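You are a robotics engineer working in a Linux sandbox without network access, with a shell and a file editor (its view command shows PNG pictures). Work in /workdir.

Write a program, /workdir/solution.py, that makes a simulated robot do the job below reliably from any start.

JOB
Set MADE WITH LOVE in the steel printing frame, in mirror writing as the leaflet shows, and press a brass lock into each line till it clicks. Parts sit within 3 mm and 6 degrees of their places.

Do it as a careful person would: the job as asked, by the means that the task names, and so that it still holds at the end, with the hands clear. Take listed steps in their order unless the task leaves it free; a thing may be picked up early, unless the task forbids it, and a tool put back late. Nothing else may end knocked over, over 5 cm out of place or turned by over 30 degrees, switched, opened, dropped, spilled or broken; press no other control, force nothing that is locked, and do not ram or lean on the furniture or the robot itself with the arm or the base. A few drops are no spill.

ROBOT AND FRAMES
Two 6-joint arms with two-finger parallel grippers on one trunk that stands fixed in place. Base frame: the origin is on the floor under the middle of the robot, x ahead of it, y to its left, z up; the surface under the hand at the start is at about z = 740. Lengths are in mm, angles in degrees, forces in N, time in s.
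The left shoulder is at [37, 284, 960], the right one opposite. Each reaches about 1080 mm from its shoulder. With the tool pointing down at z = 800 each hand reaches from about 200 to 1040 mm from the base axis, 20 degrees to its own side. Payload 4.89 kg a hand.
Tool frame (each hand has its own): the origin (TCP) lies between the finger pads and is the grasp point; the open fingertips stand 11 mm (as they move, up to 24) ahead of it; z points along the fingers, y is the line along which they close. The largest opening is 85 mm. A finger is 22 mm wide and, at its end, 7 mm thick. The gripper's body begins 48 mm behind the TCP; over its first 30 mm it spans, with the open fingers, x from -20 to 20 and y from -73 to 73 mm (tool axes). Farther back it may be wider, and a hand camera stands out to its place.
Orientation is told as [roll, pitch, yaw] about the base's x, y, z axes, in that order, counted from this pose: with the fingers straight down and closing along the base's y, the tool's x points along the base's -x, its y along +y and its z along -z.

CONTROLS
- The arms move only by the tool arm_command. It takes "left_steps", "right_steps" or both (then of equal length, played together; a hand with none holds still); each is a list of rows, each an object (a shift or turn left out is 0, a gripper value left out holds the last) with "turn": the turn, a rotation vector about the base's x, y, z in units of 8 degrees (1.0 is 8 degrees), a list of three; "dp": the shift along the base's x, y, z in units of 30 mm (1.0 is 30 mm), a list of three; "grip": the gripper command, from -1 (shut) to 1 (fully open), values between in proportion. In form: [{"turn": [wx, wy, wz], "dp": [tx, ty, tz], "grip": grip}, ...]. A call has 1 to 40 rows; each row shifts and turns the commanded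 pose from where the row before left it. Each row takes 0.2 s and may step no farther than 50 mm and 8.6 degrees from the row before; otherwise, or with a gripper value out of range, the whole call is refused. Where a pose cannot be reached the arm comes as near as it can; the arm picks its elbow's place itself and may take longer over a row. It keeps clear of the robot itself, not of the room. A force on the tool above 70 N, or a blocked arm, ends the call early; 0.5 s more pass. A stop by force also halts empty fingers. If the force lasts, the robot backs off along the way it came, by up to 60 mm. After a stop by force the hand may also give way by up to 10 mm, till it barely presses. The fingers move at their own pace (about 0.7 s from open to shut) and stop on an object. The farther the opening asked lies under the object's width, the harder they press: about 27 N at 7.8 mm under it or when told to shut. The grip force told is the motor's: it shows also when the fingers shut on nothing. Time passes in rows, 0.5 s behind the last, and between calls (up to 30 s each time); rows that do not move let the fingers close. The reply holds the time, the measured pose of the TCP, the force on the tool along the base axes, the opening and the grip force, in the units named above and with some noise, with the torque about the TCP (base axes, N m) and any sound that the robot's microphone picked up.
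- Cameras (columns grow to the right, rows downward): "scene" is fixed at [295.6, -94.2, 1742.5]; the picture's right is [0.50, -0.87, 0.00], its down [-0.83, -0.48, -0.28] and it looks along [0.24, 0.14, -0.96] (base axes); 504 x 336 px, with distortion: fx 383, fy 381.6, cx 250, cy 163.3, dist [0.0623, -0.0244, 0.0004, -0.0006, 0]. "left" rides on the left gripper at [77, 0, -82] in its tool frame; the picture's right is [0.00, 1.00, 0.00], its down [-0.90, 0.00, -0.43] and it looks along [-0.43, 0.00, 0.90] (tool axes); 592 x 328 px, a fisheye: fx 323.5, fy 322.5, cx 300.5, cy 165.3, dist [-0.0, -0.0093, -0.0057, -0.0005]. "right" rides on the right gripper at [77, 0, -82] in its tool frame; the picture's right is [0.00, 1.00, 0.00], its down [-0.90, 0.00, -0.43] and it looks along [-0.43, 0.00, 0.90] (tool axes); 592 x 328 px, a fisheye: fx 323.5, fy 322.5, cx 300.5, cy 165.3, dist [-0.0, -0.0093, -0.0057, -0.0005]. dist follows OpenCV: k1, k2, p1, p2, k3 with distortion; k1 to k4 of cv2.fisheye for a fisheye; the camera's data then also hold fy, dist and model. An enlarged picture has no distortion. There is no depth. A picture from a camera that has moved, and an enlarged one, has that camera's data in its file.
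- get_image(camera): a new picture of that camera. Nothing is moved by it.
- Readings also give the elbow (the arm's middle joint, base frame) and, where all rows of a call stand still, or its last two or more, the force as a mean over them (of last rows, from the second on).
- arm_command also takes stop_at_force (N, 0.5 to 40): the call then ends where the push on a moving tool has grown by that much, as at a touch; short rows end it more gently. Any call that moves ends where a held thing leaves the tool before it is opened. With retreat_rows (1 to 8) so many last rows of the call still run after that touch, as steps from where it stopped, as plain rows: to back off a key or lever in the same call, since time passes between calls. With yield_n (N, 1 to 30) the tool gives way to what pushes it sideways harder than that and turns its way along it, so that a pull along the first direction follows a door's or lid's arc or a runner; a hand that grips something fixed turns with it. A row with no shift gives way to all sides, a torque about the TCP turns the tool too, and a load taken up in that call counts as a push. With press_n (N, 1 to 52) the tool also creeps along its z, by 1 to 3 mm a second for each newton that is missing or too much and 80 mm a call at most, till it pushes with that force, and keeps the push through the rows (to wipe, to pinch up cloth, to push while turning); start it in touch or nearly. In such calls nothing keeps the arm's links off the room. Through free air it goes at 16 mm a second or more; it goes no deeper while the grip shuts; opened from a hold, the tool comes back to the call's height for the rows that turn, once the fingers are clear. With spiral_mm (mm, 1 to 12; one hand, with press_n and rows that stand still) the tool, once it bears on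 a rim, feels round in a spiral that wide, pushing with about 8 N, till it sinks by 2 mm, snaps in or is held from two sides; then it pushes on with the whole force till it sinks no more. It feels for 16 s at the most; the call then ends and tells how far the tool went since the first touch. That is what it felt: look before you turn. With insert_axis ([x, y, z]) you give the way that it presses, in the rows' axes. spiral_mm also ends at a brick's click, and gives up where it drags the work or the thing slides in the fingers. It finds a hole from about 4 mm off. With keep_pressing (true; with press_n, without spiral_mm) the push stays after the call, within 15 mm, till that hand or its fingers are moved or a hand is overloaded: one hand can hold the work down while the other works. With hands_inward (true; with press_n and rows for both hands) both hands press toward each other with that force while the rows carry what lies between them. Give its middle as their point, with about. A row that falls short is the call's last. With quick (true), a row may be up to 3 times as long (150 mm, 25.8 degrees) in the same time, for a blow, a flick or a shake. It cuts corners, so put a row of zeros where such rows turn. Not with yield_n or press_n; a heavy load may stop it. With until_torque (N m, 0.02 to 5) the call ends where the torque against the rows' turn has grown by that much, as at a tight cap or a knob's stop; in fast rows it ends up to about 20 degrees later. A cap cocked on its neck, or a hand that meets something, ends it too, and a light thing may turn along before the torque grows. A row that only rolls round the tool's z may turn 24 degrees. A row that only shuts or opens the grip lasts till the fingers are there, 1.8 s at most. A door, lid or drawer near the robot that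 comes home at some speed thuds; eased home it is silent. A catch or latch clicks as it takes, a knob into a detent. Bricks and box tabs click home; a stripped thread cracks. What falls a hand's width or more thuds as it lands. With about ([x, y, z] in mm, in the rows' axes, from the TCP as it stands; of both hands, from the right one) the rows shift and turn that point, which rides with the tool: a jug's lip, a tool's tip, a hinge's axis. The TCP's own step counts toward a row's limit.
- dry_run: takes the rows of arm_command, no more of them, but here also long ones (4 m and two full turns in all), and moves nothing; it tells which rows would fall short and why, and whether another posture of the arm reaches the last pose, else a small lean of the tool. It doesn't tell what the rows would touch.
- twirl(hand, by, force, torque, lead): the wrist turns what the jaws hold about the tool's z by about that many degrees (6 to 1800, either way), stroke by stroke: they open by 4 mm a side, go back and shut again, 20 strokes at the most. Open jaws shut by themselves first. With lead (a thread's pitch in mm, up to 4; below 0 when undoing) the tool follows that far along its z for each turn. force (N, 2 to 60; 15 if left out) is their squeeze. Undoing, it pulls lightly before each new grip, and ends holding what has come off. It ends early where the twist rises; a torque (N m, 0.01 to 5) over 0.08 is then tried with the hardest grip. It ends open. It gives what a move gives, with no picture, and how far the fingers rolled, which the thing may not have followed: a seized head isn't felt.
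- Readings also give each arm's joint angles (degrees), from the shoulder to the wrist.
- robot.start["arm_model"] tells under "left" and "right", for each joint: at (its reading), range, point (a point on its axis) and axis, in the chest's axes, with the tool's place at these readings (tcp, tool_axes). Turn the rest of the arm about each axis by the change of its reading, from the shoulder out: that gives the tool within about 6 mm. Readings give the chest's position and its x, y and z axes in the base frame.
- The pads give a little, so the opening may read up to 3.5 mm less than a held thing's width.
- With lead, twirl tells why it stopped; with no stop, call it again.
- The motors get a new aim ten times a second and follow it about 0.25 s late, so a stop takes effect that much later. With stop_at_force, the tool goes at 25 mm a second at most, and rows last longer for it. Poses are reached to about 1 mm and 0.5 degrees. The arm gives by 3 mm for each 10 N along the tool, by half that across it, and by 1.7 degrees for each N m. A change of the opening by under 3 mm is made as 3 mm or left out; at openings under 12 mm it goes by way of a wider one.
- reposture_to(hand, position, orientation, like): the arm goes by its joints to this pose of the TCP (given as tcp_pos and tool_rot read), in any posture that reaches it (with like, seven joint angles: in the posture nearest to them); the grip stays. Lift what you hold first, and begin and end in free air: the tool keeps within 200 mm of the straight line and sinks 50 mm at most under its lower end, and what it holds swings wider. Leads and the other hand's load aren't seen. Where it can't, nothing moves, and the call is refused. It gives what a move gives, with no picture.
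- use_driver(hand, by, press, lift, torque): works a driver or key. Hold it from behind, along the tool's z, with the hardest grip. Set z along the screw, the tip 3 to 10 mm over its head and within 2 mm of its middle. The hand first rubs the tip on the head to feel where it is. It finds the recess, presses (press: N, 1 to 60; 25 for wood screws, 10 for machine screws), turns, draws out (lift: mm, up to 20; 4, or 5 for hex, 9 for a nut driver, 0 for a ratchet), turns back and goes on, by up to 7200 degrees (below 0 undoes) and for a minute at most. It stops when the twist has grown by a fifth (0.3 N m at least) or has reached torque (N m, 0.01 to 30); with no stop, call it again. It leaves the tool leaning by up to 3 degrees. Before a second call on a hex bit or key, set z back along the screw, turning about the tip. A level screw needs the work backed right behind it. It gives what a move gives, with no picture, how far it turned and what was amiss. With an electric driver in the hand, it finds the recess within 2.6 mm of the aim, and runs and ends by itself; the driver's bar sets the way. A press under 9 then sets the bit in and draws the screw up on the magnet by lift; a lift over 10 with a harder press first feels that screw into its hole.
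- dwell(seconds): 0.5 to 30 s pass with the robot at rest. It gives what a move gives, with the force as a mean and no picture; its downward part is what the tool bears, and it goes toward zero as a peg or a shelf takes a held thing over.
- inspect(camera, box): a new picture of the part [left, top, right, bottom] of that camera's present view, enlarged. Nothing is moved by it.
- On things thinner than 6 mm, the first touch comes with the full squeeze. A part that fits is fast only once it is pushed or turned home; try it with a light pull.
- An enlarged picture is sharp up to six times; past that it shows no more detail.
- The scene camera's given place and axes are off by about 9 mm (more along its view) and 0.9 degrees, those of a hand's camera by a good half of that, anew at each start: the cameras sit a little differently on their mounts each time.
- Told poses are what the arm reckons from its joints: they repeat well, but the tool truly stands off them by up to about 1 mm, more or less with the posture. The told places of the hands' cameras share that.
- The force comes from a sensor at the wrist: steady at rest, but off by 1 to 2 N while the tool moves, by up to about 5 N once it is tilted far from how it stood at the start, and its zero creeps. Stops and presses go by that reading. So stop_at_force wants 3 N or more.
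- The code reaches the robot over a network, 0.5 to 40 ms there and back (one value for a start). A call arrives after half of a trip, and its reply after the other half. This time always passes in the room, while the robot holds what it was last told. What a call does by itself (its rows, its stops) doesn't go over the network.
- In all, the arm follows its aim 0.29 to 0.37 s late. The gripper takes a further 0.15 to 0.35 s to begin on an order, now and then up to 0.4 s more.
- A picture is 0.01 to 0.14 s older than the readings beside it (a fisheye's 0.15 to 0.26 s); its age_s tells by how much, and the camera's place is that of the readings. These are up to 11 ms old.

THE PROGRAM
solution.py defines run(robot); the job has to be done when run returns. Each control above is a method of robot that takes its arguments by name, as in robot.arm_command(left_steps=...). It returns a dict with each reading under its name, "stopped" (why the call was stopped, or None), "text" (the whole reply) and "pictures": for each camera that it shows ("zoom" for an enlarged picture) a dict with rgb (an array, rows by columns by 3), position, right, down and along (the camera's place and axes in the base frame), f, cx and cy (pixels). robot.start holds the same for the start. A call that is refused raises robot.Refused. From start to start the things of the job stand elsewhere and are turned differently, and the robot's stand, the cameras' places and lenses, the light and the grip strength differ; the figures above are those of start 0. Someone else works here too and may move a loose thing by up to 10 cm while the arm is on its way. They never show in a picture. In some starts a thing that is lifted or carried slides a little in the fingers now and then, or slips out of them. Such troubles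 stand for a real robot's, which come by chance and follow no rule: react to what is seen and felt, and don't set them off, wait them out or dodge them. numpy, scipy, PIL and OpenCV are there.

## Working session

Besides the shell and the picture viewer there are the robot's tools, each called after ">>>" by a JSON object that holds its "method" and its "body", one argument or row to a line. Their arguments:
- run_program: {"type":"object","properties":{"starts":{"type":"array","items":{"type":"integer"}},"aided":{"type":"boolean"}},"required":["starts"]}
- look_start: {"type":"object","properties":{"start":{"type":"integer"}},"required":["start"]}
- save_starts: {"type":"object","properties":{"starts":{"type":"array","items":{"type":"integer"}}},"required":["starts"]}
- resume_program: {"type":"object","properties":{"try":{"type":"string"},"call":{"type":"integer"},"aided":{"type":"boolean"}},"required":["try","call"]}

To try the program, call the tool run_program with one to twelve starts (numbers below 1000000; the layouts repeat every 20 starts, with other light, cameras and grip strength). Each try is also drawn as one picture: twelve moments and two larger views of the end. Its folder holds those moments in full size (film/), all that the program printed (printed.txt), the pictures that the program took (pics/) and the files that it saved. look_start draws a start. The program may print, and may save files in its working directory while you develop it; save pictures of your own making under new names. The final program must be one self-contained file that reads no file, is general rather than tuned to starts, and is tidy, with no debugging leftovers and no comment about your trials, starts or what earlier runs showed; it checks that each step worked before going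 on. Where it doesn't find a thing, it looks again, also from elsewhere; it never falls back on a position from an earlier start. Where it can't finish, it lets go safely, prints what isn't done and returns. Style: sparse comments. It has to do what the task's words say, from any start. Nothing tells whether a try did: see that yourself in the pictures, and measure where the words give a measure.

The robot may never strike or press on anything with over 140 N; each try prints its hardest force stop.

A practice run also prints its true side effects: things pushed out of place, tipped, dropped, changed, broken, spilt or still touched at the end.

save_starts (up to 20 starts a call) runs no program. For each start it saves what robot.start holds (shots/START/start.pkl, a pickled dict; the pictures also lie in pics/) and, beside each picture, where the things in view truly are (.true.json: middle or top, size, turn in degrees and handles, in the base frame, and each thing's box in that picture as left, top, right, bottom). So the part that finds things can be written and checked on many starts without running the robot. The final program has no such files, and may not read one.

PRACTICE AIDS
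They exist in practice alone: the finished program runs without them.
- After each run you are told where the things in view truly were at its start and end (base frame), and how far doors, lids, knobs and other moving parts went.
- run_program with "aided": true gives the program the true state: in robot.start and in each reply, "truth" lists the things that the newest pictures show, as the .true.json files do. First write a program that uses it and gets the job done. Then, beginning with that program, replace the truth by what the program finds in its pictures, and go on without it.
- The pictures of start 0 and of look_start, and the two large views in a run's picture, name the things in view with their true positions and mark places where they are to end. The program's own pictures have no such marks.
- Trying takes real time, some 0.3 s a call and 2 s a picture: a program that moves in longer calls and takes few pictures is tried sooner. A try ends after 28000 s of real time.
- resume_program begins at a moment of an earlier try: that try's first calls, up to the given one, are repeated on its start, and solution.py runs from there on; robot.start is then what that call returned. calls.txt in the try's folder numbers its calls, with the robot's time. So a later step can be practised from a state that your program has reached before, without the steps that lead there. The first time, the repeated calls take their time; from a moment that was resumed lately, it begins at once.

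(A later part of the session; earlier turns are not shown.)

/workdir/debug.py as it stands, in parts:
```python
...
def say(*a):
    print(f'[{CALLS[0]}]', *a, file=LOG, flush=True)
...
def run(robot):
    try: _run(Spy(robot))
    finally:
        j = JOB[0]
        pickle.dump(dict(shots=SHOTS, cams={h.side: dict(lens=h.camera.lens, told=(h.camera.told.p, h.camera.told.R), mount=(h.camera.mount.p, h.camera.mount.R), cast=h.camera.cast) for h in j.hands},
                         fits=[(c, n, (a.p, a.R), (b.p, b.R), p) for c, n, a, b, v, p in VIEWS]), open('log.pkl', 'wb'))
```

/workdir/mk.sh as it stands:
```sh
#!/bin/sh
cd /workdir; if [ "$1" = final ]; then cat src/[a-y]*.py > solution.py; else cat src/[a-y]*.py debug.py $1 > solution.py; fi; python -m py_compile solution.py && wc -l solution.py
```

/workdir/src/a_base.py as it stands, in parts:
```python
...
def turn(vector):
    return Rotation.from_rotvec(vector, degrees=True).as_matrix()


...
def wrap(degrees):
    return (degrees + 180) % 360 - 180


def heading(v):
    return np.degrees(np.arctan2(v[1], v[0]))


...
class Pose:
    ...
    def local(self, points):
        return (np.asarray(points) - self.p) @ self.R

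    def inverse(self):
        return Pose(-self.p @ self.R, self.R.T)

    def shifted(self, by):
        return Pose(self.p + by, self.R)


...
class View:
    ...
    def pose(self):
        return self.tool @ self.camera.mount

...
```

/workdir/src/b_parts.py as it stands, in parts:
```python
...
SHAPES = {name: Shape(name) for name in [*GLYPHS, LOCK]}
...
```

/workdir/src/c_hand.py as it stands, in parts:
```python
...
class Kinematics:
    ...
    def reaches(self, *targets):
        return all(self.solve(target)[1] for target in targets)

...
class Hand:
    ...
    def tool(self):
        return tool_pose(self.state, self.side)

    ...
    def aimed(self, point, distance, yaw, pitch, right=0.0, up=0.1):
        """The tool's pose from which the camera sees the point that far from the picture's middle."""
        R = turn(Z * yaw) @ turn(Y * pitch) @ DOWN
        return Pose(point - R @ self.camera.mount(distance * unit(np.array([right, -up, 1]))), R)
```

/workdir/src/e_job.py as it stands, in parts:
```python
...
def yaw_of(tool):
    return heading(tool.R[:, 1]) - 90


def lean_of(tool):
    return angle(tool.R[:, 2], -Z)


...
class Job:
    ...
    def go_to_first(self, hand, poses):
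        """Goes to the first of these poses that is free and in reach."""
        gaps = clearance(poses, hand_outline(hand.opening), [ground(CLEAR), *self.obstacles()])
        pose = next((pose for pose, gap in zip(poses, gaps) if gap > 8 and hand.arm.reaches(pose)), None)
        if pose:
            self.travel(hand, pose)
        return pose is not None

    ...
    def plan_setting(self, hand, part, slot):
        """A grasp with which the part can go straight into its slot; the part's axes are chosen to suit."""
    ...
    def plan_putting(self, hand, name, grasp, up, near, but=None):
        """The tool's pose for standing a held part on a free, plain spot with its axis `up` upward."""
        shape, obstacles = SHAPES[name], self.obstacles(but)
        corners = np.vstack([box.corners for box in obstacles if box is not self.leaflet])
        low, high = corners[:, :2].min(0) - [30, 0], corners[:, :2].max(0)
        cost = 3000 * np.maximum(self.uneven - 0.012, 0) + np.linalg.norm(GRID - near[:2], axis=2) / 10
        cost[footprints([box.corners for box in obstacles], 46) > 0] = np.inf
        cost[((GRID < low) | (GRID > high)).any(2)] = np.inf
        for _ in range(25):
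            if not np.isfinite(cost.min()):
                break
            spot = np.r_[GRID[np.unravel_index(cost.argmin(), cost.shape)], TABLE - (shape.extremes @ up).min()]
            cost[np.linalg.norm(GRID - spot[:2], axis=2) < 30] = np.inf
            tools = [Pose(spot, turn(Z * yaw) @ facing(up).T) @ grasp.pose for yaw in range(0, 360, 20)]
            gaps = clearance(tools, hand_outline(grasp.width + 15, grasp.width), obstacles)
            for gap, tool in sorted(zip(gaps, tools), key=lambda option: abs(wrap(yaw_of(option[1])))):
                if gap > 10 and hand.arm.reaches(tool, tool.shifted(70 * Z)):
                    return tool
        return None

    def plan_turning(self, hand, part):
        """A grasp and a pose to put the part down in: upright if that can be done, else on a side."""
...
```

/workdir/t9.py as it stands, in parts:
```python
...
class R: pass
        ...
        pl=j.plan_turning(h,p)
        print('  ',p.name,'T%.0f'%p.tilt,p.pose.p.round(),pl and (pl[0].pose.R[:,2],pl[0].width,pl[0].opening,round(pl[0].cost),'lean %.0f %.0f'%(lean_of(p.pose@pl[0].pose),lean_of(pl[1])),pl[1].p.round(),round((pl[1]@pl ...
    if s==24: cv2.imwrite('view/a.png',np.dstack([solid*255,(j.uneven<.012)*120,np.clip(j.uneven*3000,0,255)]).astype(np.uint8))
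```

```bash
cd /workdir && python - <<'E'
s=open('src/e_job.py').read()
s=s.replace('''            for gap, tool in sorted(zip(gaps, tools), key=lambda option: abs(wrap(yaw_of(option[1])))):
                if gap > 10 and hand.arm.reaches(tool, tool.shifted(70 * Z)):
                    return tool
''','''            for tool in sorted(itertools.compress(tools, gaps > 10), key=awkward):
                if hand.arm.reaches(tool, tool.shifted(70 * Z)):
                    return tool
''')
s=s.replace('''        shape, obstacles = SHAPES[name], self.obstacles(but)
''','''        def awkward(tool):
            inked_side = tool.R @ grasp.pose.R[2]
            return abs(wrap(yaw_of(tool))) + 400 * abs(inked_side[0])

        shape, obstacles = SHAPES[name], self.obstacles(but)
''')
open('src/e_job.py','w').write(s)
s=open('debug.py').read()
s=s.replace('''        j = JOB[0]
''','''        j = JOB[0]
        if 'truth' in robot.start:
            hand = j.hands[0]; j.go_to_first(hand, [hand.aimed(j.frame([-55, 0, 0]), 300, 0, 15)])
            T = robot.get_image(camera='left')['truth']
            F = [t for t in T if 'frame' in t['name']][0]; F = Pose(F['centre'], turn(Z * F['yaw'])) @ Pose([55, 0, 8], np.eye(3))
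            for t in T:
                if 'frame' not in t['name']: say('TRUE', t['name'], F.local(t['centre']), round(wrap(t['yaw'] - heading(F.R[:, 0]))), t['tilt'])
''')
open('debug.py','w').write(s)
s=open('t9.py').read()
s=s.replace("    if s==24","""        if pl:
            old=p.pose; p.pose=pl[1]@pl[0].pose.inverse(); g=j.plan_setting(h,p,slot); pl=None if g else j.plan_turning(h,p)
            print('       then',bool(g),pl and ('lean %.0f %.0f'%(lean_of(p.pose@pl[0].pose),lean_of(pl[1])),round(pl[0].cost),round((pl[1]@pl[0].pose.inverse()).R[2,2]))); p.pose=old
    if s==24""").replace("pl[0].pose.R[:,2],pl[0].width,pl[0].opening,","")
open('t9.py','w').write(s)
E
python t9.py | grep -A1 "T[69]"; ./mk.sh; wc -l src/*
```

```text
   A T90 [747. 338. 752.] (12, 'lean 0 0', array([682., 308., 774.]), 0) 0.4s
       then False ('lean 40 50', 24, 1)
--
   lock T90 [ 802. -250.  752.] (32, 'lean 35 55', array([ 740., -275.,  767.]), 1) 0.2s
       then True None
--
   L T90 [597. -20. 748.] (12, 'lean 0 0', array([588., -78., 770.]), 0) 0.3s
       then False ('lean 40 50', 34, 1)
   E T90 [533. -19. 752.] (24, 'lean 40 50', array([553., -77., 766.]), 1) 0.2s
       then True None
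--
   lock T90 [432. 304. 752.] (24, 'lean 50 40', array([405., 333., 768.]), -1) 0.3s
       then True None
   L T90 [669. -23. 748.] (20, 'lean 1 0', array([681., -76., 770.]), 0) 0.2s
       then False ('lean 0 0', 12, 0)
--
   V T91 [ 427. -134.  752.] (24, 'lean 41 50', array([ 500., -125.,  766.]), 1) 0.2s
       then True None
--
   H T65 [750. 264. 754.] (12, 'lean 15 10', array([683., 222., 773.]), 0) 0.2s
       then False ('lean 35 55', 36, 1)
1450 solution.py
  256 src/a_base.py
  339 src/b_parts.py
  177 src/c_hand.py
  114 src/d_scene.py
  492 src/e_job.py
 1378 total
```

>>> {"method": "run_program", "body": {
  "starts": [44,41,47],
  "aided": true
}}

```text
start 44: the program ran to its end; ended at 848 s after 615 calls; force stops 0; side effects: none; picture: runs/009_start44/film.png
truly, at the start (base frame, mm): steel printing frame middle [597.0, 64.0, 747.0], turned -90.0 degrees; letter m block middle [639.0, -128.0, 760.0], turned 18.0 degrees; letter a block middle [653.0, 206.0, 760.0], turned -167.0 degrees; letter d block middle [556.0, 245.0, 760.0], turned -67.0 degrees; letter e block middle [614.0, 330.0, 760.0], turned -82.0 degrees; letter w block middle [506.0, 373.0, 760.0], turned 105.0 degrees; letter i block middle [533.0, -167.0, 760.0], turned 178.0 degrees; letter t block middle [485.0, 173.0, 752.0], turned 162.0 degrees; letter h block middle [686.0, 289.0, 760.0], turned -44.0 degrees; letter l block middle [669.0, -21.0, 748.0], turned -8.0 degrees; letter o block middle [694.0, 381.0, 760.0], turned -124.0 degrees; letter v block middle [479.0, -249.0, 760.0], turned -172.0 degrees; letter e block middle [454.0, -21.0, 752.0], turned -145.0 degrees; brass lock middle [431.0, 305.0, 752.0], turned 69.0 degrees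; brass lock middle [634.0, -173.0, 757.0], turned 87.0 degrees; brass lock middle [610.0, -219.0, 757.0], turned 165.0 degrees
truly, at the end (base frame, mm): steel printing frame middle [597.0, 63.0, 747.0], turned -90.0 degrees; letter m block middle [639.0, 24.0, 758.0], turned -90.0 degrees; letter a block middle [639.0, 49.0, 758.0], turned -90.0 degrees; letter d block middle [639.0, 70.0, 758.0], turned -90.0 degrees; letter e block middle [614.0, 330.0, 760.0], turned -82.0 degrees; letter w block middle [597.0, 26.0, 758.0], turned -90.0 degrees; letter i block middle [597.0, 47.0, 758.0], turned 90.0 degrees; letter t block middle [597.0, 63.0, 758.0], turned -90.0 degrees; letter h block middle [597.0, 86.0, 758.0], turned -90.0 degrees; letter l block middle [669.0, -21.0, 748.0], turned -8.0 degrees; letter o block middle [694.0, 381.0, 760.0], turned -124.0 degrees; letter v block middle [479.0, -249.0, 760.0], turned -172.0 degrees; letter e block middle [639.0, 88.0, 758.0], turned -90.0 degrees; brass lock middle [431.0, 305.0, 752.0], turned 69.0 degrees; brass lock middle [634.0, -173.0, 757.0], turned 87.0 degrees; brass lock middle [610.0, -219.0, 757.0], turned 165.0 degrees
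Looking again: no L was found.
Looking again: no L was found.
Looking again: no L was found.
Looking again: no L was found.
Looking again: no L was found.
Looking again: no L was found.
Looking again: no L was found.
Looking again: no L was found.
Looking again: no L was found.
Looking again: no L was found.
Looking again: no L was found.
Looking again: no L was found.
Not done

start 41: the program ran to its end; ended at 1350 s after 870 calls; force stops 0; side effects: none; picture: runs/009_start41/film.png
truly, at the start (base frame, mm): steel printing frame middle [610.0, -69.0, 747.0], turned 111.0 degrees; letter m block middle [599.0, -343.0, 760.0], turned -34.0 degrees; letter a block middle [597.0, 170.0, 760.0], turned 70.0 degrees; letter d block middle [549.0, 247.0, 760.0], turned -151.0 degrees; letter e block middle [685.0, 57.0, 760.0], turned 118.0 degrees; letter w block middle [682.0, 173.0, 760.0], turned 154.0 degrees; letter i block middle [503.0, -222.0, 760.0], turned -107.0 degrees; letter t block middle [686.0, 284.0, 760.0], turned -91.0 degrees; letter h block middle [769.0, 168.0, 760.0], turned 105.0 degrees; letter l block middle [556.0, -211.0, 760.0], turned 154.0 degrees; letter o block middle [608.0, 290.0, 760.0], turned 6.0 degrees; letter v block middle [545.0, -435.0, 760.0], turned 79.0 degrees; letter e block middle [609.0, -213.0, 760.0], turned -46.0 degrees; brass lock middle [730.0, 240.0, 757.0], turned -114.0 degrees; brass lock middle [802.0, -249.0, 752.0], turned 95.0 degrees; brass lock middle [635.0, -276.0, 757.0], turned 172.0 degrees
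truly, at the end (base frame, mm): steel printing frame middle [610.0, -68.0, 747.0], turned 111.0 degrees; letter m block middle [557.0, -46.0, 758.0], turned 111.0 degrees; letter a block middle [566.0, -69.0, 758.0], turned 111.0 degrees; letter d block middle [573.0, -89.0, 758.0], turned 111.0 degrees; letter e block middle [658.0, -76.0, 758.0], turned 111.0 degrees; letter w block middle [597.0, -33.0, 758.0], turned 111.0 degrees; letter i block middle [604.0, -53.0, 758.0], turned 111.0 degrees; letter t block middle [610.0, -68.0, 758.0], turned 111.0 degrees; letter h block middle [618.0, -89.0, 758.0], turned 111.0 degrees; letter l block middle [634.0, -12.0, 758.0], turned 111.0 degrees; letter o block middle [641.0, -33.0, 758.0], turned -69.0 degrees; letter v block middle [651.0, -57.0, 758.0], turned 111.0 degrees; letter e block middle [580.0, -106.0, 758.0], turned 111.0 degrees; brass lock middle [625.0, -109.0, 756.0], turned 111.0 degrees; brass lock middle [664.0, -92.0, 755.0], turned -69.0 degrees; brass lock middle [586.0, -123.0, 756.0], turned 111.0 degrees
Looking again: the W is not where it was seen.
Looking again: the T is not where it was seen.
Looking again: the lock does not enter its line.
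Looking again: the lock did not click.
Looking again: there is no room to grasp the lock.
Looking again: there is no room to grasp the lock.
Looking again: no lock was found.
Looking again: no lock was found.
Looking again: no lock was found.
Looking again: no lock was found.
Looking again: there is no room to grasp the lock.
Looking again: no lock was found.
Looking again: there is no room to grasp the lock.
Not done

start 47: the program ran to its end; ended at 737 s after 460 calls; force stops 0; side effects: none; picture: runs/009_start47/film.png
truly, at the start (base frame, mm): steel printing frame middle [510.0, 65.0, 747.0], turned -18.0 degrees; letter m block middle [690.0, -84.0, 760.0], turned -8.0 degrees; letter a block middle [546.0, 265.0, 760.0], turned -79.0 degrees; letter d block middle [590.0, 299.0, 760.0], turned -110.0 degrees; letter e block middle [648.0, 325.0, 760.0], turned 119.0 degrees; letter w block middle [722.0, 347.0, 760.0], turned -140.0 degrees; letter i block middle [458.0, -63.0, 760.0], turned -89.0 degrees; letter t block middle [556.0, 203.0, 760.0], turned 148.0 degrees; letter h block middle [752.0, 264.0, 755.0], turned 179.0 degrees; letter l block middle [688.0, -164.0, 760.0], turned 147.0 degrees; letter o block middle [719.0, 173.0, 755.0], turned 32.0 degrees; letter v block middle [471.0, -164.0, 760.0], turned 141.0 degrees; letter e block middle [625.0, -257.0, 760.0], turned 123.0 degrees; brass lock middle [698.0, 285.0, 757.0], turned 161.0 degrees; brass lock middle [608.0, -147.0, 757.0], turned 111.0 degrees; brass lock middle [452.0, -271.0, 757.0], turned 18.0 degrees
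truly, at the end (base frame, mm): steel printing frame middle [511.0, 65.0, 747.0], turned -18.0 degrees; letter m block middle [561.0, 93.0, 758.0], turned -18.0 degrees; letter a block middle [538.0, 100.0, 758.0], turned -18.0 degrees; letter d block middle [518.0, 107.0, 758.0], turned -18.0 degrees; letter e block middle [474.0, 33.0, 758.0], turned -18.0 degrees; letter w block middle [546.0, 54.0, 758.0], turned -18.0 degrees; letter i block middle [526.0, 60.0, 758.0], turned -18.0 degrees; letter t block middle [511.0, 65.0, 758.0], turned -18.0 degrees; letter h block middle [489.0, 72.0, 758.0], turned 162.0 degrees; letter l block middle [539.0, 12.0, 758.0], turned -18.0 degrees; letter o block middle [519.0, 18.0, 758.0], turned 162.0 degrees; letter v block middle [494.0, 26.0, 758.0], turned -18.0 degrees; letter e block middle [500.0, 112.0, 758.0], turned -18.0 degrees; brass lock middle [482.0, 118.0, 756.0], turned 162.0 degrees; brass lock middle [457.0, 38.0, 756.0], turned 163.0 degrees; brass lock middle [469.0, 78.0, 756.0], turned -18.0 degrees
Done
```

```bash
cd /workdir; ls; wc -l src/*.py; ls runs | tail -20
```

```text
__pycache__
cal0.py
cal4.pkl
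debug.py
dev.py
devlib.py
exp.py
lay.py
mk.sh
mont.py
pics
runs
shots
solution.py
src
start0
t1.py
t2.py
t3.py
t4.py
t5.py
t6.py
t7.py
t8.py
t9.py
view
  256 src/a_base.py
  339 src/b_parts.py
  177 src/c_hand.py
  114 src/d_scene.py
  492 src/e_job.py
 1378 total
004_start4
005_start4
006_start0
006_start10
006_start15
006_start7
007_start2
008_start20
008_start21
008_start22
008_start23
008_start24
008_start25
008_start26
008_start27
008_start28
008_start29
009_start41
009_start44
009_start47
```

```bash
cd /workdir; cat src/a_base.py src/b_parts.py
```

```text
"""Sets MADE WITH LOVE in the printing frame and presses a brass lock into each line.

Lengths are in mm and angles in degrees. A part's axes: x along the line, y toward the
letter's head, z toward the inked face. The frame's origin is the tip of its middle arrow,
and its x axis points from the lines to the arrows.
"""
import itertools
from functools import lru_cache

import cv2
import numpy as np
from scipy.optimize import least_squares
from scipy.spatial import cKDTree
from scipy.spatial.transform import Rotation

HANDS = ("left", "right")
TABLE, PAD_TOP, FRAME_TOP, FLOOR = 740.0, 748.0, 755.0, 746.0
LINES = ("MADE", "WITH", "LOVE")
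PITCH, LINE_START, LINE_END = 41.8, -3.0, -106.4
ARROW = np.array([[0, 0, 0.3], [11.1, 7.1, 0.3], [11.1, -7.1, 0.3]])
X, Y, Z = np.eye(3)
DOWN = np.diag([-1.0, 1.0, -1.0])
CORNERS = np.array(list(itertools.product((-1, 1), repeat=3)), float)


class Trouble(Exception):
    pass


def unit(v):
    return v / np.maximum(np.linalg.norm(v, axis=-1, keepdims=True), 1e-12)


def turn(vector):
    return Rotation.from_rotvec(vector, degrees=True).as_matrix()


def rotvec(R):
    return Rotation.from_matrix(R).as_rotvec(degrees=True)


def angle(a, b):
    return np.degrees(np.arccos(np.clip(unit(a) @ unit(b), -1, 1)))


def wrap(degrees):
    return (degrees + 180) % 360 - 180


def heading(v):
    return np.degrees(np.arctan2(v[1], v[0]))


def axes_of(vectors):
    u, _, v = np.linalg.svd(np.array(vectors).T)
    return u @ v


def sample(image, uv):
    flat = np.ascontiguousarray(uv.reshape(len(uv), -1, 2), np.float32)
    out = cv2.remap(image, flat, None, cv2.INTER_LINEAR, borderMode=cv2.BORDER_REPLICATE)
    return out.reshape(uv.shape[:-1] + image.shape[2:])


class Pose:
    def __init__(self, p, R):
        self.p, self.R = np.array(p, float), R

    def __call__(self, points):
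        return np.asarray(points) @ self.R.T + self.p

    def __matmul__(self, other):
        return Pose(self(other.p), self.R @ other.R)

    def local(self, points):
        return (np.asarray(points) - self.p) @ self.R

    def inverse(self):
        return Pose(-self.p @ self.R, self.R.T)

    def shifted(self, by):
        return Pose(self.p + by, self.R)


class Box:
    def __init__(self, pose, half):
        self.pose, self.half = pose, np.array(half, float)
        self.corners = pose(CORNERS * self.half)


# ---------------------------------------------------------------- cameras

def picture_axes(picture):
    return axes_of([picture[k] for k in ("right", "down", "along")])


def tool_pose(reading, hand):
    R = Rotation.from_euler("xyz", reading[hand + "_tool_rot"], degrees=True).as_matrix()
    return Pose(reading[hand + "_tcp_pos"], R @ DOWN)


class Camera:
    """A hand camera: its mount as told, its mount as measured, and its colour balance."""

    def __init__(self, start, hand):
        picture = start["pictures"][hand]
        self.lens = {k: v for k, v in picture.items() if k != "rgb"}
        self.size = np.array(picture["rgb"].shape[1::-1])
        self.told = tool_pose(start, hand).inverse() @ Pose(picture["position"], picture_axes(picture))
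        self.mount = self.told
        self.cast = np.zeros(2, np.float32)

    def balance(self, views):
        rgb = np.vstack([cv2.blur(v.rgb, (5, 5))[::3, ::3].reshape(-1, 3) for v in views]).astype(float)
        log = np.log(rgb[(rgb.max(1) < 225) & (rgb.min(1) > 60)] + 3)
        self.cast = np.float32(np.median(log[:, :2] - log[:, 1:], 0) - [-0.045, 0.01])


def to_pixels(lens, v):
    f = np.array([lens["f"], lens.get("fy", lens["f"])])
    if lens.get("model") == "fisheye":
        r = np.maximum(np.hypot(v[..., 0], v[..., 1]), 1e-9)
        t = np.arctan2(r, v[..., 2])
        scale = t * np.polyval([*lens["dist"][::-1], 1], t * t) / r
    else:
        scale = 1 / np.maximum(v[..., 2], 1e-3)
    return v[..., :2] * scale[..., None] * f + [lens["cx"], lens["cy"]]


class View:
    def __init__(self, picture, camera, tool, opening):
        self.rgb, self.lens, self.camera, self.opening = picture["rgb"], picture, camera, opening
        self.tool = Pose(tool.p, picture_axes(picture) @ camera.told.R.T)
        self.size = np.array(self.rgb.shape[1::-1])

    @property
    def pose(self):
        return self.tool @ self.camera.mount

    def project(self, points):
        return to_pixels(self.lens, self.pose.local(points))

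    def shows(self, points, margin=0):
        uv = self.project(points)
        return ((uv > margin) & (uv < self.size - 1 - margin)).all(-1)

    def rays(self, uv):
        lens = self.lens
        v = (np.asarray(uv, float) - [lens["cx"], lens["cy"]]) / [lens["f"], lens.get("fy", lens["f"])]
        if lens.get("model") == "fisheye":
            t = r = np.maximum(np.linalg.norm(v, axis=-1, keepdims=True), 1e-9)
            for _ in range(6):
                t = r / np.polyval([*lens["dist"][::-1], 1], t * t)
            v = v * np.tan(t) / r
        return unit(np.concatenate([v, np.ones_like(v[..., :1])], -1)) @ self.pose.R.T

    def on_level(self, uv, z):
        rays, eye = self.rays(uv), self.pose.p
        return eye + rays * (z - eye[2]) / np.minimum(rays[..., 2:], -1e-3)

    @property
    def colour(self):
        return chroma(self.rgb, self.camera.cast, 0.8)


def chroma(rgb, cast, blur):
    """Log red over green and log green over blue, with the camera's cast taken off."""
    rgb = cv2.GaussianBlur(rgb.astype(np.float32), (0, 0), blur)
    log = np.log(rgb + 3)
    return (log[..., :2] - log[..., 1:] - cast) * np.clip((255 - rgb.min(2, keepdims=True)) / 25, 0, 1)


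def tip_reach(opening):
    return float(np.interp(opening, [0, 24, 40, 60, 85], [23.8, 23.8, 22.5, 19, 10.7]))


def finger_corners(opening):
    """Corners of boxes around both pads and the links behind them, in the tool's axes."""
    gap, tip = opening / 2, tip_reach(opening)
    spans = [((-11, 11), (gap, gap + 7.5), (tip - 38, tip)),
             ((-8, 8), (gap + 7, gap + 13), (tip - 38, tip - 4)),
             ((-14, 14), (gap + 5, gap + 20), (tip - 52, tip - 26)),
             ((-18, 18), (8, gap + 35), (-45, tip - 40)),
             ((-20, 20), (0, 56 + 0.4 * gap), (-80, -42))]
    return np.array([np.array(list(itertools.product(*s))) * [1, side, 1] for s in spans for side in (-1, 1)])


# ---------------------------------------------------------------- the frame

def find_arrows(view):
    """Corners of the red triangles, in pixels."""
    a, b = np.moveaxis(view.colour, 2, 0)
    mask = ((a > 0.38) & (b < 0.15)).astype(np.uint8)
    rgb = view.rgb.astype(np.float32)
    red = rgb[..., 0] - 0.5 * (rgb[..., 1] + rgb[..., 2])
    found = []
    for contour in cv2.findContours(mask, cv2.RETR_EXTERNAL, cv2.CHAIN_APPROX_NONE)[0]:
        area = cv2.contourArea(contour)
        if area < 12:
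            continue
        whole, corners = cv2.minEnclosingTriangle(contour.astype(np.float32))
        corners = corners[:, 0].astype(float)
        if area < (0.85 if area > 150 else 0.7) * whole:
            continue
        if area > 150:
            sides = []
            for start, end in zip(corners, np.roll(corners, -1, 0)):
                out = unit(end - start)[::-1] * [1, -1]
                out *= np.sign(out @ (start - corners.mean(0)))
                points = start + np.linspace(0.2, 0.8, 15)[:, None] * (end - start)
                profile = sample(red, points[:, None] + np.linspace(-4, 4, 33)[:, None] * out)
                inner, outer = profile[:, :4].mean(), profile[:, -4:].mean()
                points += (((profile - outer) / max(inner - outer, 1)).sum(1) / 4 - 4.125)[:, None] * out
                normal = np.linalg.svd(points - points.mean(0))[2][1]
                sides.append([*normal, -normal @ points.mean(0)])
            meets = np.cross(sides, np.roll(sides, 1, 0))
            corners = meets[:, :2] / meets[:, 2:]
        found.append(corners)
    return found


ARROWS = np.array([ARROW + [0, k * PITCH, 0] for k in (1, 0, -1)])


def sight_frame(view, level=FRAME_TOP):
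    """The frame's pose from three arrows in a row, and their corners in this view."""
    marks = [(c, view.on_level(c, level)) for c in find_arrows(view)]
    marks = [m for m in marks if 7 < np.linalg.norm(m[1] - np.roll(m[1], 1, 0), axis=1).mean() < 18]
    best, least = None, 6.0
    for trio in itertools.permutations(marks, 3):
        middles = np.array([m[1].mean(0) for m in trio])
        if abs(np.linalg.norm(middles[0] - middles[2]) - 2 * PITCH) > 7:
            continue
        R = turn(Z * (heading(middles[0] - middles[2]) - 90))
        pose = Pose(middles.mean(0) - R @ ARROW.mean(0), R)
        gaps = [np.linalg.norm(pose(arrow)[:, None] - m[1], axis=2) for arrow, m in zip(ARROWS, trio)]
        error = max(g.min(1).max() for g in gaps)
        if error < least:
            least, best = error, (pose, np.array([m[0][g.argmin(1)] for m, g in zip(trio, gaps)]))
    return best


def calibrate(camera, sights):
    """Fits the camera's mount and the frame's pose to views of the arrows."""
    def place(x):
        camera.mount = camera.told @ Pose(x[:3], turn(x[3:6]))
        return Pose(x[6:9], turn(Z * x[9]))

    def residual(x):
        frame = place(x)
        errors = [(v.project(frame(ARROWS)) - corners) * 230 / v.lens["f"] for v, _, corners in sights]
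        return np.r_[np.ravel(errors), x[:3] / 30, x[3:6] / 3, (x[8] - FRAME_TOP) / 1.5]

    first = sights[0][1]
    fit = least_squares(residual, np.r_[np.zeros(6), first.p, heading(first.R[:, 0])], loss="soft_l1")
    return place(fit.x), np.sqrt(np.mean(fit.fun ** 2))


# ---------------------------------------------------------------- part shapes

def mirrored(half, axis=0):
    other = [(-x, y) if axis == 0 else (x, -y) for x, y in half[::-1]]
    return half + [p for p in other if p not in half]


def oval(a, b):
    return [(a * np.cos(t), b * np.sin(t)) for t in np.radians(np.arange(0, 360, 22.5))]


H = 10.5
# Width of each block and the outline of its mirrored letter, anticlockwise, then any hole.
GLYPHS = {
    "M": (26, [mirrored([(0, -6.2), (7.5, 3), (7.5, -H), (11.5, -H), (11.5, H), (8.6, H), (0, 0)])]),
    "A": (22, [mirrored([(4.4, -5.8), (6.6, -10.8), (8.8, -10.8), (10, -9.4), (1.4, 10.7)]),
               [(0, 4), (2.6, -1.8), (-2.6, -1.8)]]),
    "D": (20, [mirrored([(8.3, H), (1, H), (-3.4, 9.2), (-6.9, 5.3), (-8.2, 0)], 1),
               mirrored([(-4.1, 0), (-3.3, 3.2), (-1.3, 5.6), (1.5, 6.5), (4.3, 6.5)], 1)]),
    "E": (18, [mirrored([(7.5, H), (-7.5, H), (-7.5, 6.5), (3.5, 6.5), (3.5, 2), (-5.3, 2)], 1)]),
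    "W": (30, [mirrored([(0, 0.3), (4.2, -H), (7.8, -H), (14, 9.7), (12.8, 10.7), (10, 10.7), (6.1, -2.7), (1.3, 8)])]),
    "I": (12, [mirrored([(2, -H), (2, H)])]),
    "T": (20, [mirrored([(2, -H), (2, 6.5), (8.8, 6.5), (8.8, H)])]),
    "H": (24, [mirrored([(6.2, -2), (6.2, -H), (10.2, -H), (10.2, H), (6.2, H), (6.2, 2)])]),
    "L": (17, [[(7.1, -H), (7.1, H), (3.1, H), (3.1, -6.5), (-7.1, -6.5), (-7.1, -H)]]),
    "O": (26, [oval(11.9, 10.7), oval(7.8, 6.6)[::-1]]),
    "V": (24, [mirrored([(1.3, -10.7), (11.1, 9.3), (9.7, 10.8), (7.5, 10.8), (0, -4)])]),
    "F": (16, [[(6.5, -H), (6.5, H), (-6.5, H), (-6.5, 6.5), (2.5, 6.5), (2.5, 2), (-4.7, 2), (-4.7, -2), (2.5, -2),
                (2.5, -H)]]),
    "N": (22, [[(9.4, -H), (9.4, H), (6.2, H), (-5.4, -3.3), (-5.4, H), (-9.4, H), (-9.4, -H), (-6.2, -H), (5.4, 3.3),
                (5.4, -H)]]),
}
LOCK, RELIEF = "lock", 3.0
BODY, INK = 1, 2


class Shape:
    """A box with a raised letter, and points along its edges with the faces that meet there."""

    def __init__(self, name):
        self.name = name
        width, outlines = GLYPHS.get(name, (16, []))
        self.half = np.array([width / 2, 12, 9.5 if name == LOCK else 10])
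        self.corners, self.rounding = CORNERS * self.half, 1.2 if name == LOCK else 0.8
        self.outlines = [np.c_[o, np.full(len(o), self.half[2])] for o in outlines]
        self.extremes = np.vstack([self.corners] + [o + Z * RELIEF for o in self.outlines])
        self.alike = [np.eye(3)]
        if name in ("I", "H", "O", "N", LOCK):
            self.alike += [turn(180 * axis) for axis in ((Z, X, Y) if name == LOCK else (Z,))]
        edges = []
        for along, a, b in ((X, Y, Z), (Y, Z, X), (Z, X, Y)):
            for i, j, t in itertools.product((-1, 1), (-1, 1), np.linspace(-0.84, 0.84, 8)):
                edges.append(((i * a + j * b + t * along) * self.half, along, i * a, j * b, [BODY] * 3))
        for outline in self.outlines:
            for start, end in zip(outline, np.roll(outline, -1, 0)):
                count, along = int(np.linalg.norm(end - start) / 2.6 + 0.3), unit(end - start)
                for t in (np.arange(count) + 0.5) / max(count, 1):
                    for rise, face in ((RELIEF, Z), (0, -Z)):
                        edges.append((start + t * (end - start) + Z * rise, along, np.cross(along, Z), face, [INK] * 3))
        self.points, self.along, self.face1, self.face2, material = map(np.array, zip(*edges))
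        self.material = material[:, 0]

    def draw(self, project, from_above, size):
        image = np.zeros((size, size), np.uint8)

        def pixels(points):
            return np.round(np.clip(project(points), -2000, 2000) * 16).astype(np.int32)

        def body():
            cv2.fillConvexPoly(image, cv2.convexHull(pixels(self.corners)), BODY, shift=4)

        if from_above:
            body()
        if self.outlines:
            low, high = ([pixels(o + Z * rise) for o in self.outlines] for rise in (0, RELIEF))
            cv2.fillPoly(image, high, INK, shift=4)
            for a, b in zip(low, high):
                for wall in np.stack([a, np.roll(a, 1, 0), np.roll(b, 1, 0), b], 1):
                    cv2.fillConvexPoly(image, wall, INK, shift=4)
        if not from_above:
            body()
        return image

    def between(self, R1, R2):
        return min(np.linalg.norm(rotvec(R1 @ same @ R2.T)) for same in self.alike)


SHAPES = {name: Shape(name) for name in [*GLYPHS, LOCK]}


# ---------------------------------------------------------------- fitting parts to pictures

def ramp(value, low, high):
    return np.clip((value - low) / (high - low), 0, 1)


def materials(colour):
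    """How much each pixel looks like any part at all, like ink, and like brass."""
    a, b = colour[..., 0], colour[..., 1]
    ink = ramp(a - 0.7 * b, 0.09, 0.19) * ramp(a, 0.03, 0.1)
    return np.maximum(ink, ramp(0.55 * a + 0.83 * b, 0.09, 0.2)), ink, ramp(b - 1.5 * a, 0.12, 0.3)


def facing(direction):
    """Axes whose z is this direction."""
    z = unit(direction)
    x = unit(np.cross(Y if abs(z[1]) < 0.9 else X, z))
    return np.array([x, np.cross(z, x), z]).T


RADII = np.arange(1.5, 22, 1.5)
RING = RADII[:, None, None] * np.stack([f(np.linspace(0, 2 * np.pi, 64, endpoint=False)) for f in (np.cos, np.sin)], -1)


def ring_spectrum(layers, centre, scale):
    rings = np.array([sample(cv2.GaussianBlur(layer.astype(np.float32), (0, 0), 0.8 * scale), centre + RING * scale)
                      * weight for layer, weight in zip(layers, (1, 1.3))]) * np.sqrt(RADII)[:, None]
    return np.fft.rfft(rings.reshape(-1, 64)).astype(np.complex64), (rings ** 2).sum()


def centroid(weights):
    m = cv2.moments(weights.astype(np.float32))
    return np.array([m["m10"], m["m01"]]) / max(m["m00"], 1e-6)


@lru_cache(None)
def templates(name):
    """The part's look from all sides, in a form that is matched at every roll at once."""
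    shape, count, entries = SHAPES[name], 300, []
    for k in range(count):
        z, t = 1 - (2 * k + 1) / count, k * np.pi * (3 - np.sqrt(5))
        R = facing(np.array([np.sqrt(1 - z * z) * np.cos(t), np.sqrt(1 - z * z) * np.sin(t), z]))
        image = shape.draw(lambda p: (p @ R)[:, :2] * 2 + 48, z < 0, 96)
        middle = centroid(image > 0)
        entries.append((*ring_spectrum([image > 0, image == INK], middle, 2), R.T, (middle - 48) / 2))
    return [np.array(column) for column in zip(*entries)]


class Patch:
    """The piece of a view around a point, seen head-on at a fixed scale."""
    SIZE, SCALE = 180, 3.0

    def __init__(self, view, point, others=()):
        self.view, self.eye = view, view.pose.p
        self.range = np.linalg.norm(point - self.eye)
        self.pose = Pose(self.eye, facing(point - self.eye))
        self.middle = (self.SIZE - 1) / 2
        fine = (np.arange(2 * self.SIZE) - 0.5) / 2
        points = self.at(np.stack(np.meshgrid(fine, fine), -1))
        rgb = cv2.resize(sample(view.rgb, view.project(points)).astype(np.float32), None, fx=0.5, fy=0.5,
                         interpolation=cv2.INTER_AREA)
        self.rgb = rgb
        self.log = np.log(rgb + 8)
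        self.solid, self.ink, self.brass = materials(chroma(rgb, view.camera.cast, 0.6))
        nearer = [box.corners for box in others if np.linalg.norm(box.pose.p - self.eye) < self.range]
        self.valid = view.shows(points[::2, ::2]) * self.beside([*view.tool(finger_corners(view.opening)), *nearer])
        self.own = self.valid * self.beside([box.corners for box in others])
        self.layers = np.dstack([self.solid, self.ink, self.valid])

    def beside(self, boxes):
        free = np.ones((self.SIZE, self.SIZE), np.float32)
        for corners in boxes:
            if self.pose.local(corners)[:, 2].min() > 5:
                cv2.fillConvexPoly(free, cv2.convexHull(self.project(corners).astype(np.int32)), 0)
        return free

    def at(self, uv):
        flat = (uv - self.middle) / self.SCALE
        return self.pose(np.concatenate([flat, np.full_like(flat[..., :1], self.range)], -1))

    def project(self, points):
        v = self.pose.local(points)
        return v[..., :2] / v[..., 2:] * self.range * self.SCALE + self.middle

    def render(self, shape, pose):
        return shape.draw(lambda p: self.project(pose(p)), pose.local(self.eye)[2] > shape.half[2], self.SIZE)

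    def blob(self):
        """The outline, filled in, of the thing nearest to the middle."""
        mask = cv2.morphologyEx((self.solid * self.own > 0.5).astype(np.uint8), cv2.MORPH_CLOSE, np.ones((5, 5)))
        filled = np.zeros_like(mask)
        cv2.drawContours(filled, cv2.findContours(mask, cv2.RETR_EXTERNAL, cv2.CHAIN_APPROX_NONE)[0], -1, 1, -1)
        filled = cv2.morphologyEx(filled, cv2.MORPH_OPEN, np.ones((7, 7)))
        count, labels, stats, _ = cv2.connectedComponentsWithStats(filled)
        grid = np.stack(np.meshgrid(*[np.arange(self.SIZE)] * 2), -1)
        near = np.linalg.norm(grid - self.middle, axis=2) < 14 * self.SCALE
        votes = np.bincount(labels[near], minlength=count)
        if count < 2 or votes[1:].max() < 25 * self.SCALE ** 2:
            return None
        whole, centre = labels == 1 + votes[1:].argmax(), np.full(2, self.middle)
        for _ in range(8):
            blob = whole & (np.linalg.norm(grid - centre, axis=2) < 21.5 * self.SCALE)
            centre = centroid(blob)
        return blob if blob.any() else None

    def guesses(self, names, count):
        """Likely parts and poses, by their templates."""
        blob = self.blob()
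        if blob is None:
            return []
        centre = centroid(blob)
        spectrum, _ = ring_spectrum([blob, blob * self.ink], centre, self.SCALE)
        found = []
        for name in names:
            spectra, energy, axes, middles = templates(name)
            cost = energy[:, None] - 2 * np.fft.irfft(np.einsum("krf,rf->kf", spectra.conj(), spectrum))
            chosen = []
            for index in np.argsort(cost, axis=None)[:60]:
                k, roll = divmod(index, 64)
                R = self.pose.R @ turn(Z * roll * 360 / 64)
                if all(np.trace(R @ axes[k] @ same @ other.T) < 2.7 for other in chosen for same in SHAPES[name].alike):
                    chosen.append(R @ axes[k])
                    found.append((cost[k, roll], name, Pose(self.at(centre) - R[:, :2] @ middles[k], chosen[-1])))
                if len(chosen) >= max(2, count // len(names)):
                    break
        return [Fit(name, pose) for _, name, pose in sorted(found, key=lambda f: f[0])[:count]]

    def edges(self, shape, pose, reach):
        """Visible edge points, the way across each edge, how far off it is seen, and how clearly."""
        eye = pose.local(self.eye)
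        sight = eye - shape.points
        front1, front2 = ((unit(sight) * face).sum(1) for face in (shape.face1, shape.face2))
        crease = (np.minimum(front1, front2) > 0.12) & (shape.material == BODY)
        keep = crease | (front1 * front2 < 0)
        across = unit(np.cross(shape.along, sight))
        across *= np.sign((across * (shape.face1 + shape.face2)).sum(1))[:, None]
        corner = shape.face1 + shape.face2
        bulge = np.where(crease[:, None], unit(corner), across) - corner
        points = shape.points + shape.rounding * bulge * (shape.material == BODY)[:, None]
        points, across = pose(points[keep]), across[keep] @ pose.R.T
        material, crease = shape.material[keep], crease[keep]
        uv = self.project(points[:, None] + np.array([-0.6, 0.9])[:, None] * across[:, None])
        uv = np.clip(np.round(uv), 0, self.SIZE - 1).astype(int)
        inside, outside = self.render(shape, pose)[uv[..., 1], uv[..., 0]].T
        keep = (inside == material) & np.where(crease, outside == BODY, outside < material)
        points, across, material, crease = points[keep], across[keep], material[keep], crease[keep]
        if not len(points):
            return points, across, np.zeros(0), np.zeros(0)
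        step = 1 / 3
        steps = np.arange(-round(reach / step) - 3, round(reach / step) + 4) * step
        uv = self.project(points[:, None] + steps[:, None] * across[:, None])
        layers, log = sample(self.layers, uv), sample(self.log, uv)
        member = np.where((material == INK)[:, None], layers[..., 1], layers[..., 0])
        drop = (member[:, :-6] + member[:, 1:-5] - member[:, 5:-1] - member[:, 6:]) / 2
        change = log[:, 4:-2] - log[:, 2:-4]
        change = np.abs(change.mean(2)) + 2 * change.std(2)
        strength = np.where(crease[:, None], 0.6, 0.35 + 0.65 * drop) * change / (change + 0.12)
        offsets = steps[3:-3]
        best = (strength * (1 - 0.4 * (offsets / reach) ** 2)).argmax(1)
        rows = np.arange(len(best))
        left, peak, right = (change[rows, np.clip(best + k, 0, len(offsets) - 1)] for k in (-1, 0, 1))
        fine = np.clip((left - right) / np.minimum(2 * (left - 2 * peak + right), -1e-6), -0.5, 0.5)
        seen = layers[rows, best + 3, 2] > 0.99
        return points[seen], across[seen], (offsets[best] + fine * step)[seen], np.maximum(strength[rows, best], 0)[seen]

    def mismatch(self, shape, pose):
        """Area in square mm where the picture's materials differ from the part's."""
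        image = self.render(shape, pose)
        solid = (image > 0).astype(np.uint8)
        near = cv2.dilate(solid, np.ones((17, 17)))
        glare = self.rgb.min(2) > 200
        wrong = np.abs(solid - self.solid) * np.where(solid, ~glare, 0.6) + 1.5 * np.abs((image == INK) - self.ink)
        return (wrong * near * np.where(solid, self.valid, self.own)).sum() / self.SCALE ** 2


class Fit:
    """A part's name and pose, and how badly they explain the pictures."""

    def __init__(self, name, pose):
        self.name, self.shape, self.pose = name, SHAPES[name], pose
        self.cost, self.support, self.patches = np.inf, 0, []

    def refine(self, patches, reaches, pull=None):
        """Moves the pose onto the edges in the pictures; pull gives further equations."""
        for reach in reaches:
            points, across, offset, strength = map(np.concatenate, zip(
                *[patch.edges(self.shape, self.pose, reach) for patch in patches]))
            rows = np.c_[across, np.cross(points - self.pose.p, across) * np.pi / 180]
            more, wanted = pull(self) if pull else (np.zeros((0, 6)), np.zeros(0))
            step = np.zeros(6)
            for _ in range(3):
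                weighted = rows.T * strength / (1 + ((offset - rows @ step) / (0.4 * reach)) ** 2)
                step = np.linalg.solve(weighted @ rows + more.T @ more + np.diag([0.03] * 3 + [0.004] * 3),
                                       weighted @ offset + more.T @ wanted)
            self.pose = Pose(self.pose.p + step[:3], turn(step[3:]) @ self.pose.R)
        near = np.exp(-((offset - rows @ step) / 0.5) ** 2)
        self.support = (near * ramp(strength, 0.05, 0.35)).sum() / max(len(near), 30)
        self.cost = np.mean([patch.mismatch(self.shape, self.pose) for patch in patches]) + 100 * (1 - self.support)
        self.patches = patches
        return self

    @property
    def bottom(self):
        return self.pose(self.shape.extremes)[:, 2].min()

    @property
    def tilt(self):
        return min(angle(self.pose.R @ same[:, 2], Z) for same in self.shape.alike)

    @property
    def box(self):
        low, high = self.shape.extremes.min(0), self.shape.extremes.max(0)
        return Box(Pose(self.pose((low + high) / 2), self.pose.R), (high - low) / 2)

    def differs(self, other):
        return self.name != other.name or self.shape.between(self.pose.R, other.pose.R) > 25


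def resting(fit):
    """Draws a part down or up toward the heights at which things lie."""
    gap = np.clip(fit.bottom, TABLE, FRAME_TOP) - fit.bottom
    weight = 0.5 if gap else 0.02
    return np.r_[Z, 0, 0, 0][None] * weight, np.array([gap * weight])


def held_to(pose, weights):
    """Equations that keep a fit near a pose: weights for shifts along its axes, then for turns about them."""
    rows = np.kron(np.eye(2), pose.R.T) * np.array(weights)[:, None]
    return lambda fit: (rows, rows @ np.r_[pose.p - fit.pose.p, rotvec(pose.R @ fit.pose.R.T)])


def recognise(patches, known=()):
    """The fits that explain these patches of one part, best first."""
    blobs = [(patch, blob) for patch in patches for blob in [patch.blob()] if blob is not None]
    if not blobs:
        return []
    brass = np.mean([patch.brass[blob].mean() for patch, blob in blobs]) > 0.25
    names = [LOCK] if brass else list(GLYPHS)
    fits = [Fit(f.name, f.pose) for f in known if f.name in names]
    for patch in patches[-1:] if fits else patches:
        fits += patch.guesses(names, 6 if brass else 16)
    fits = sorted((f.refine(patches, (3, 2.4, 1.7), resting) for f in fits), key=lambda f: f.cost)[:10]
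    distinct = []
    for fit in sorted((f.refine(patches, (2, 1.4, 1, 1), resting) for f in fits), key=lambda f: f.cost):
        if all(fit.differs(other) for other in distinct):
            distinct.append(fit)
    return distinct
```

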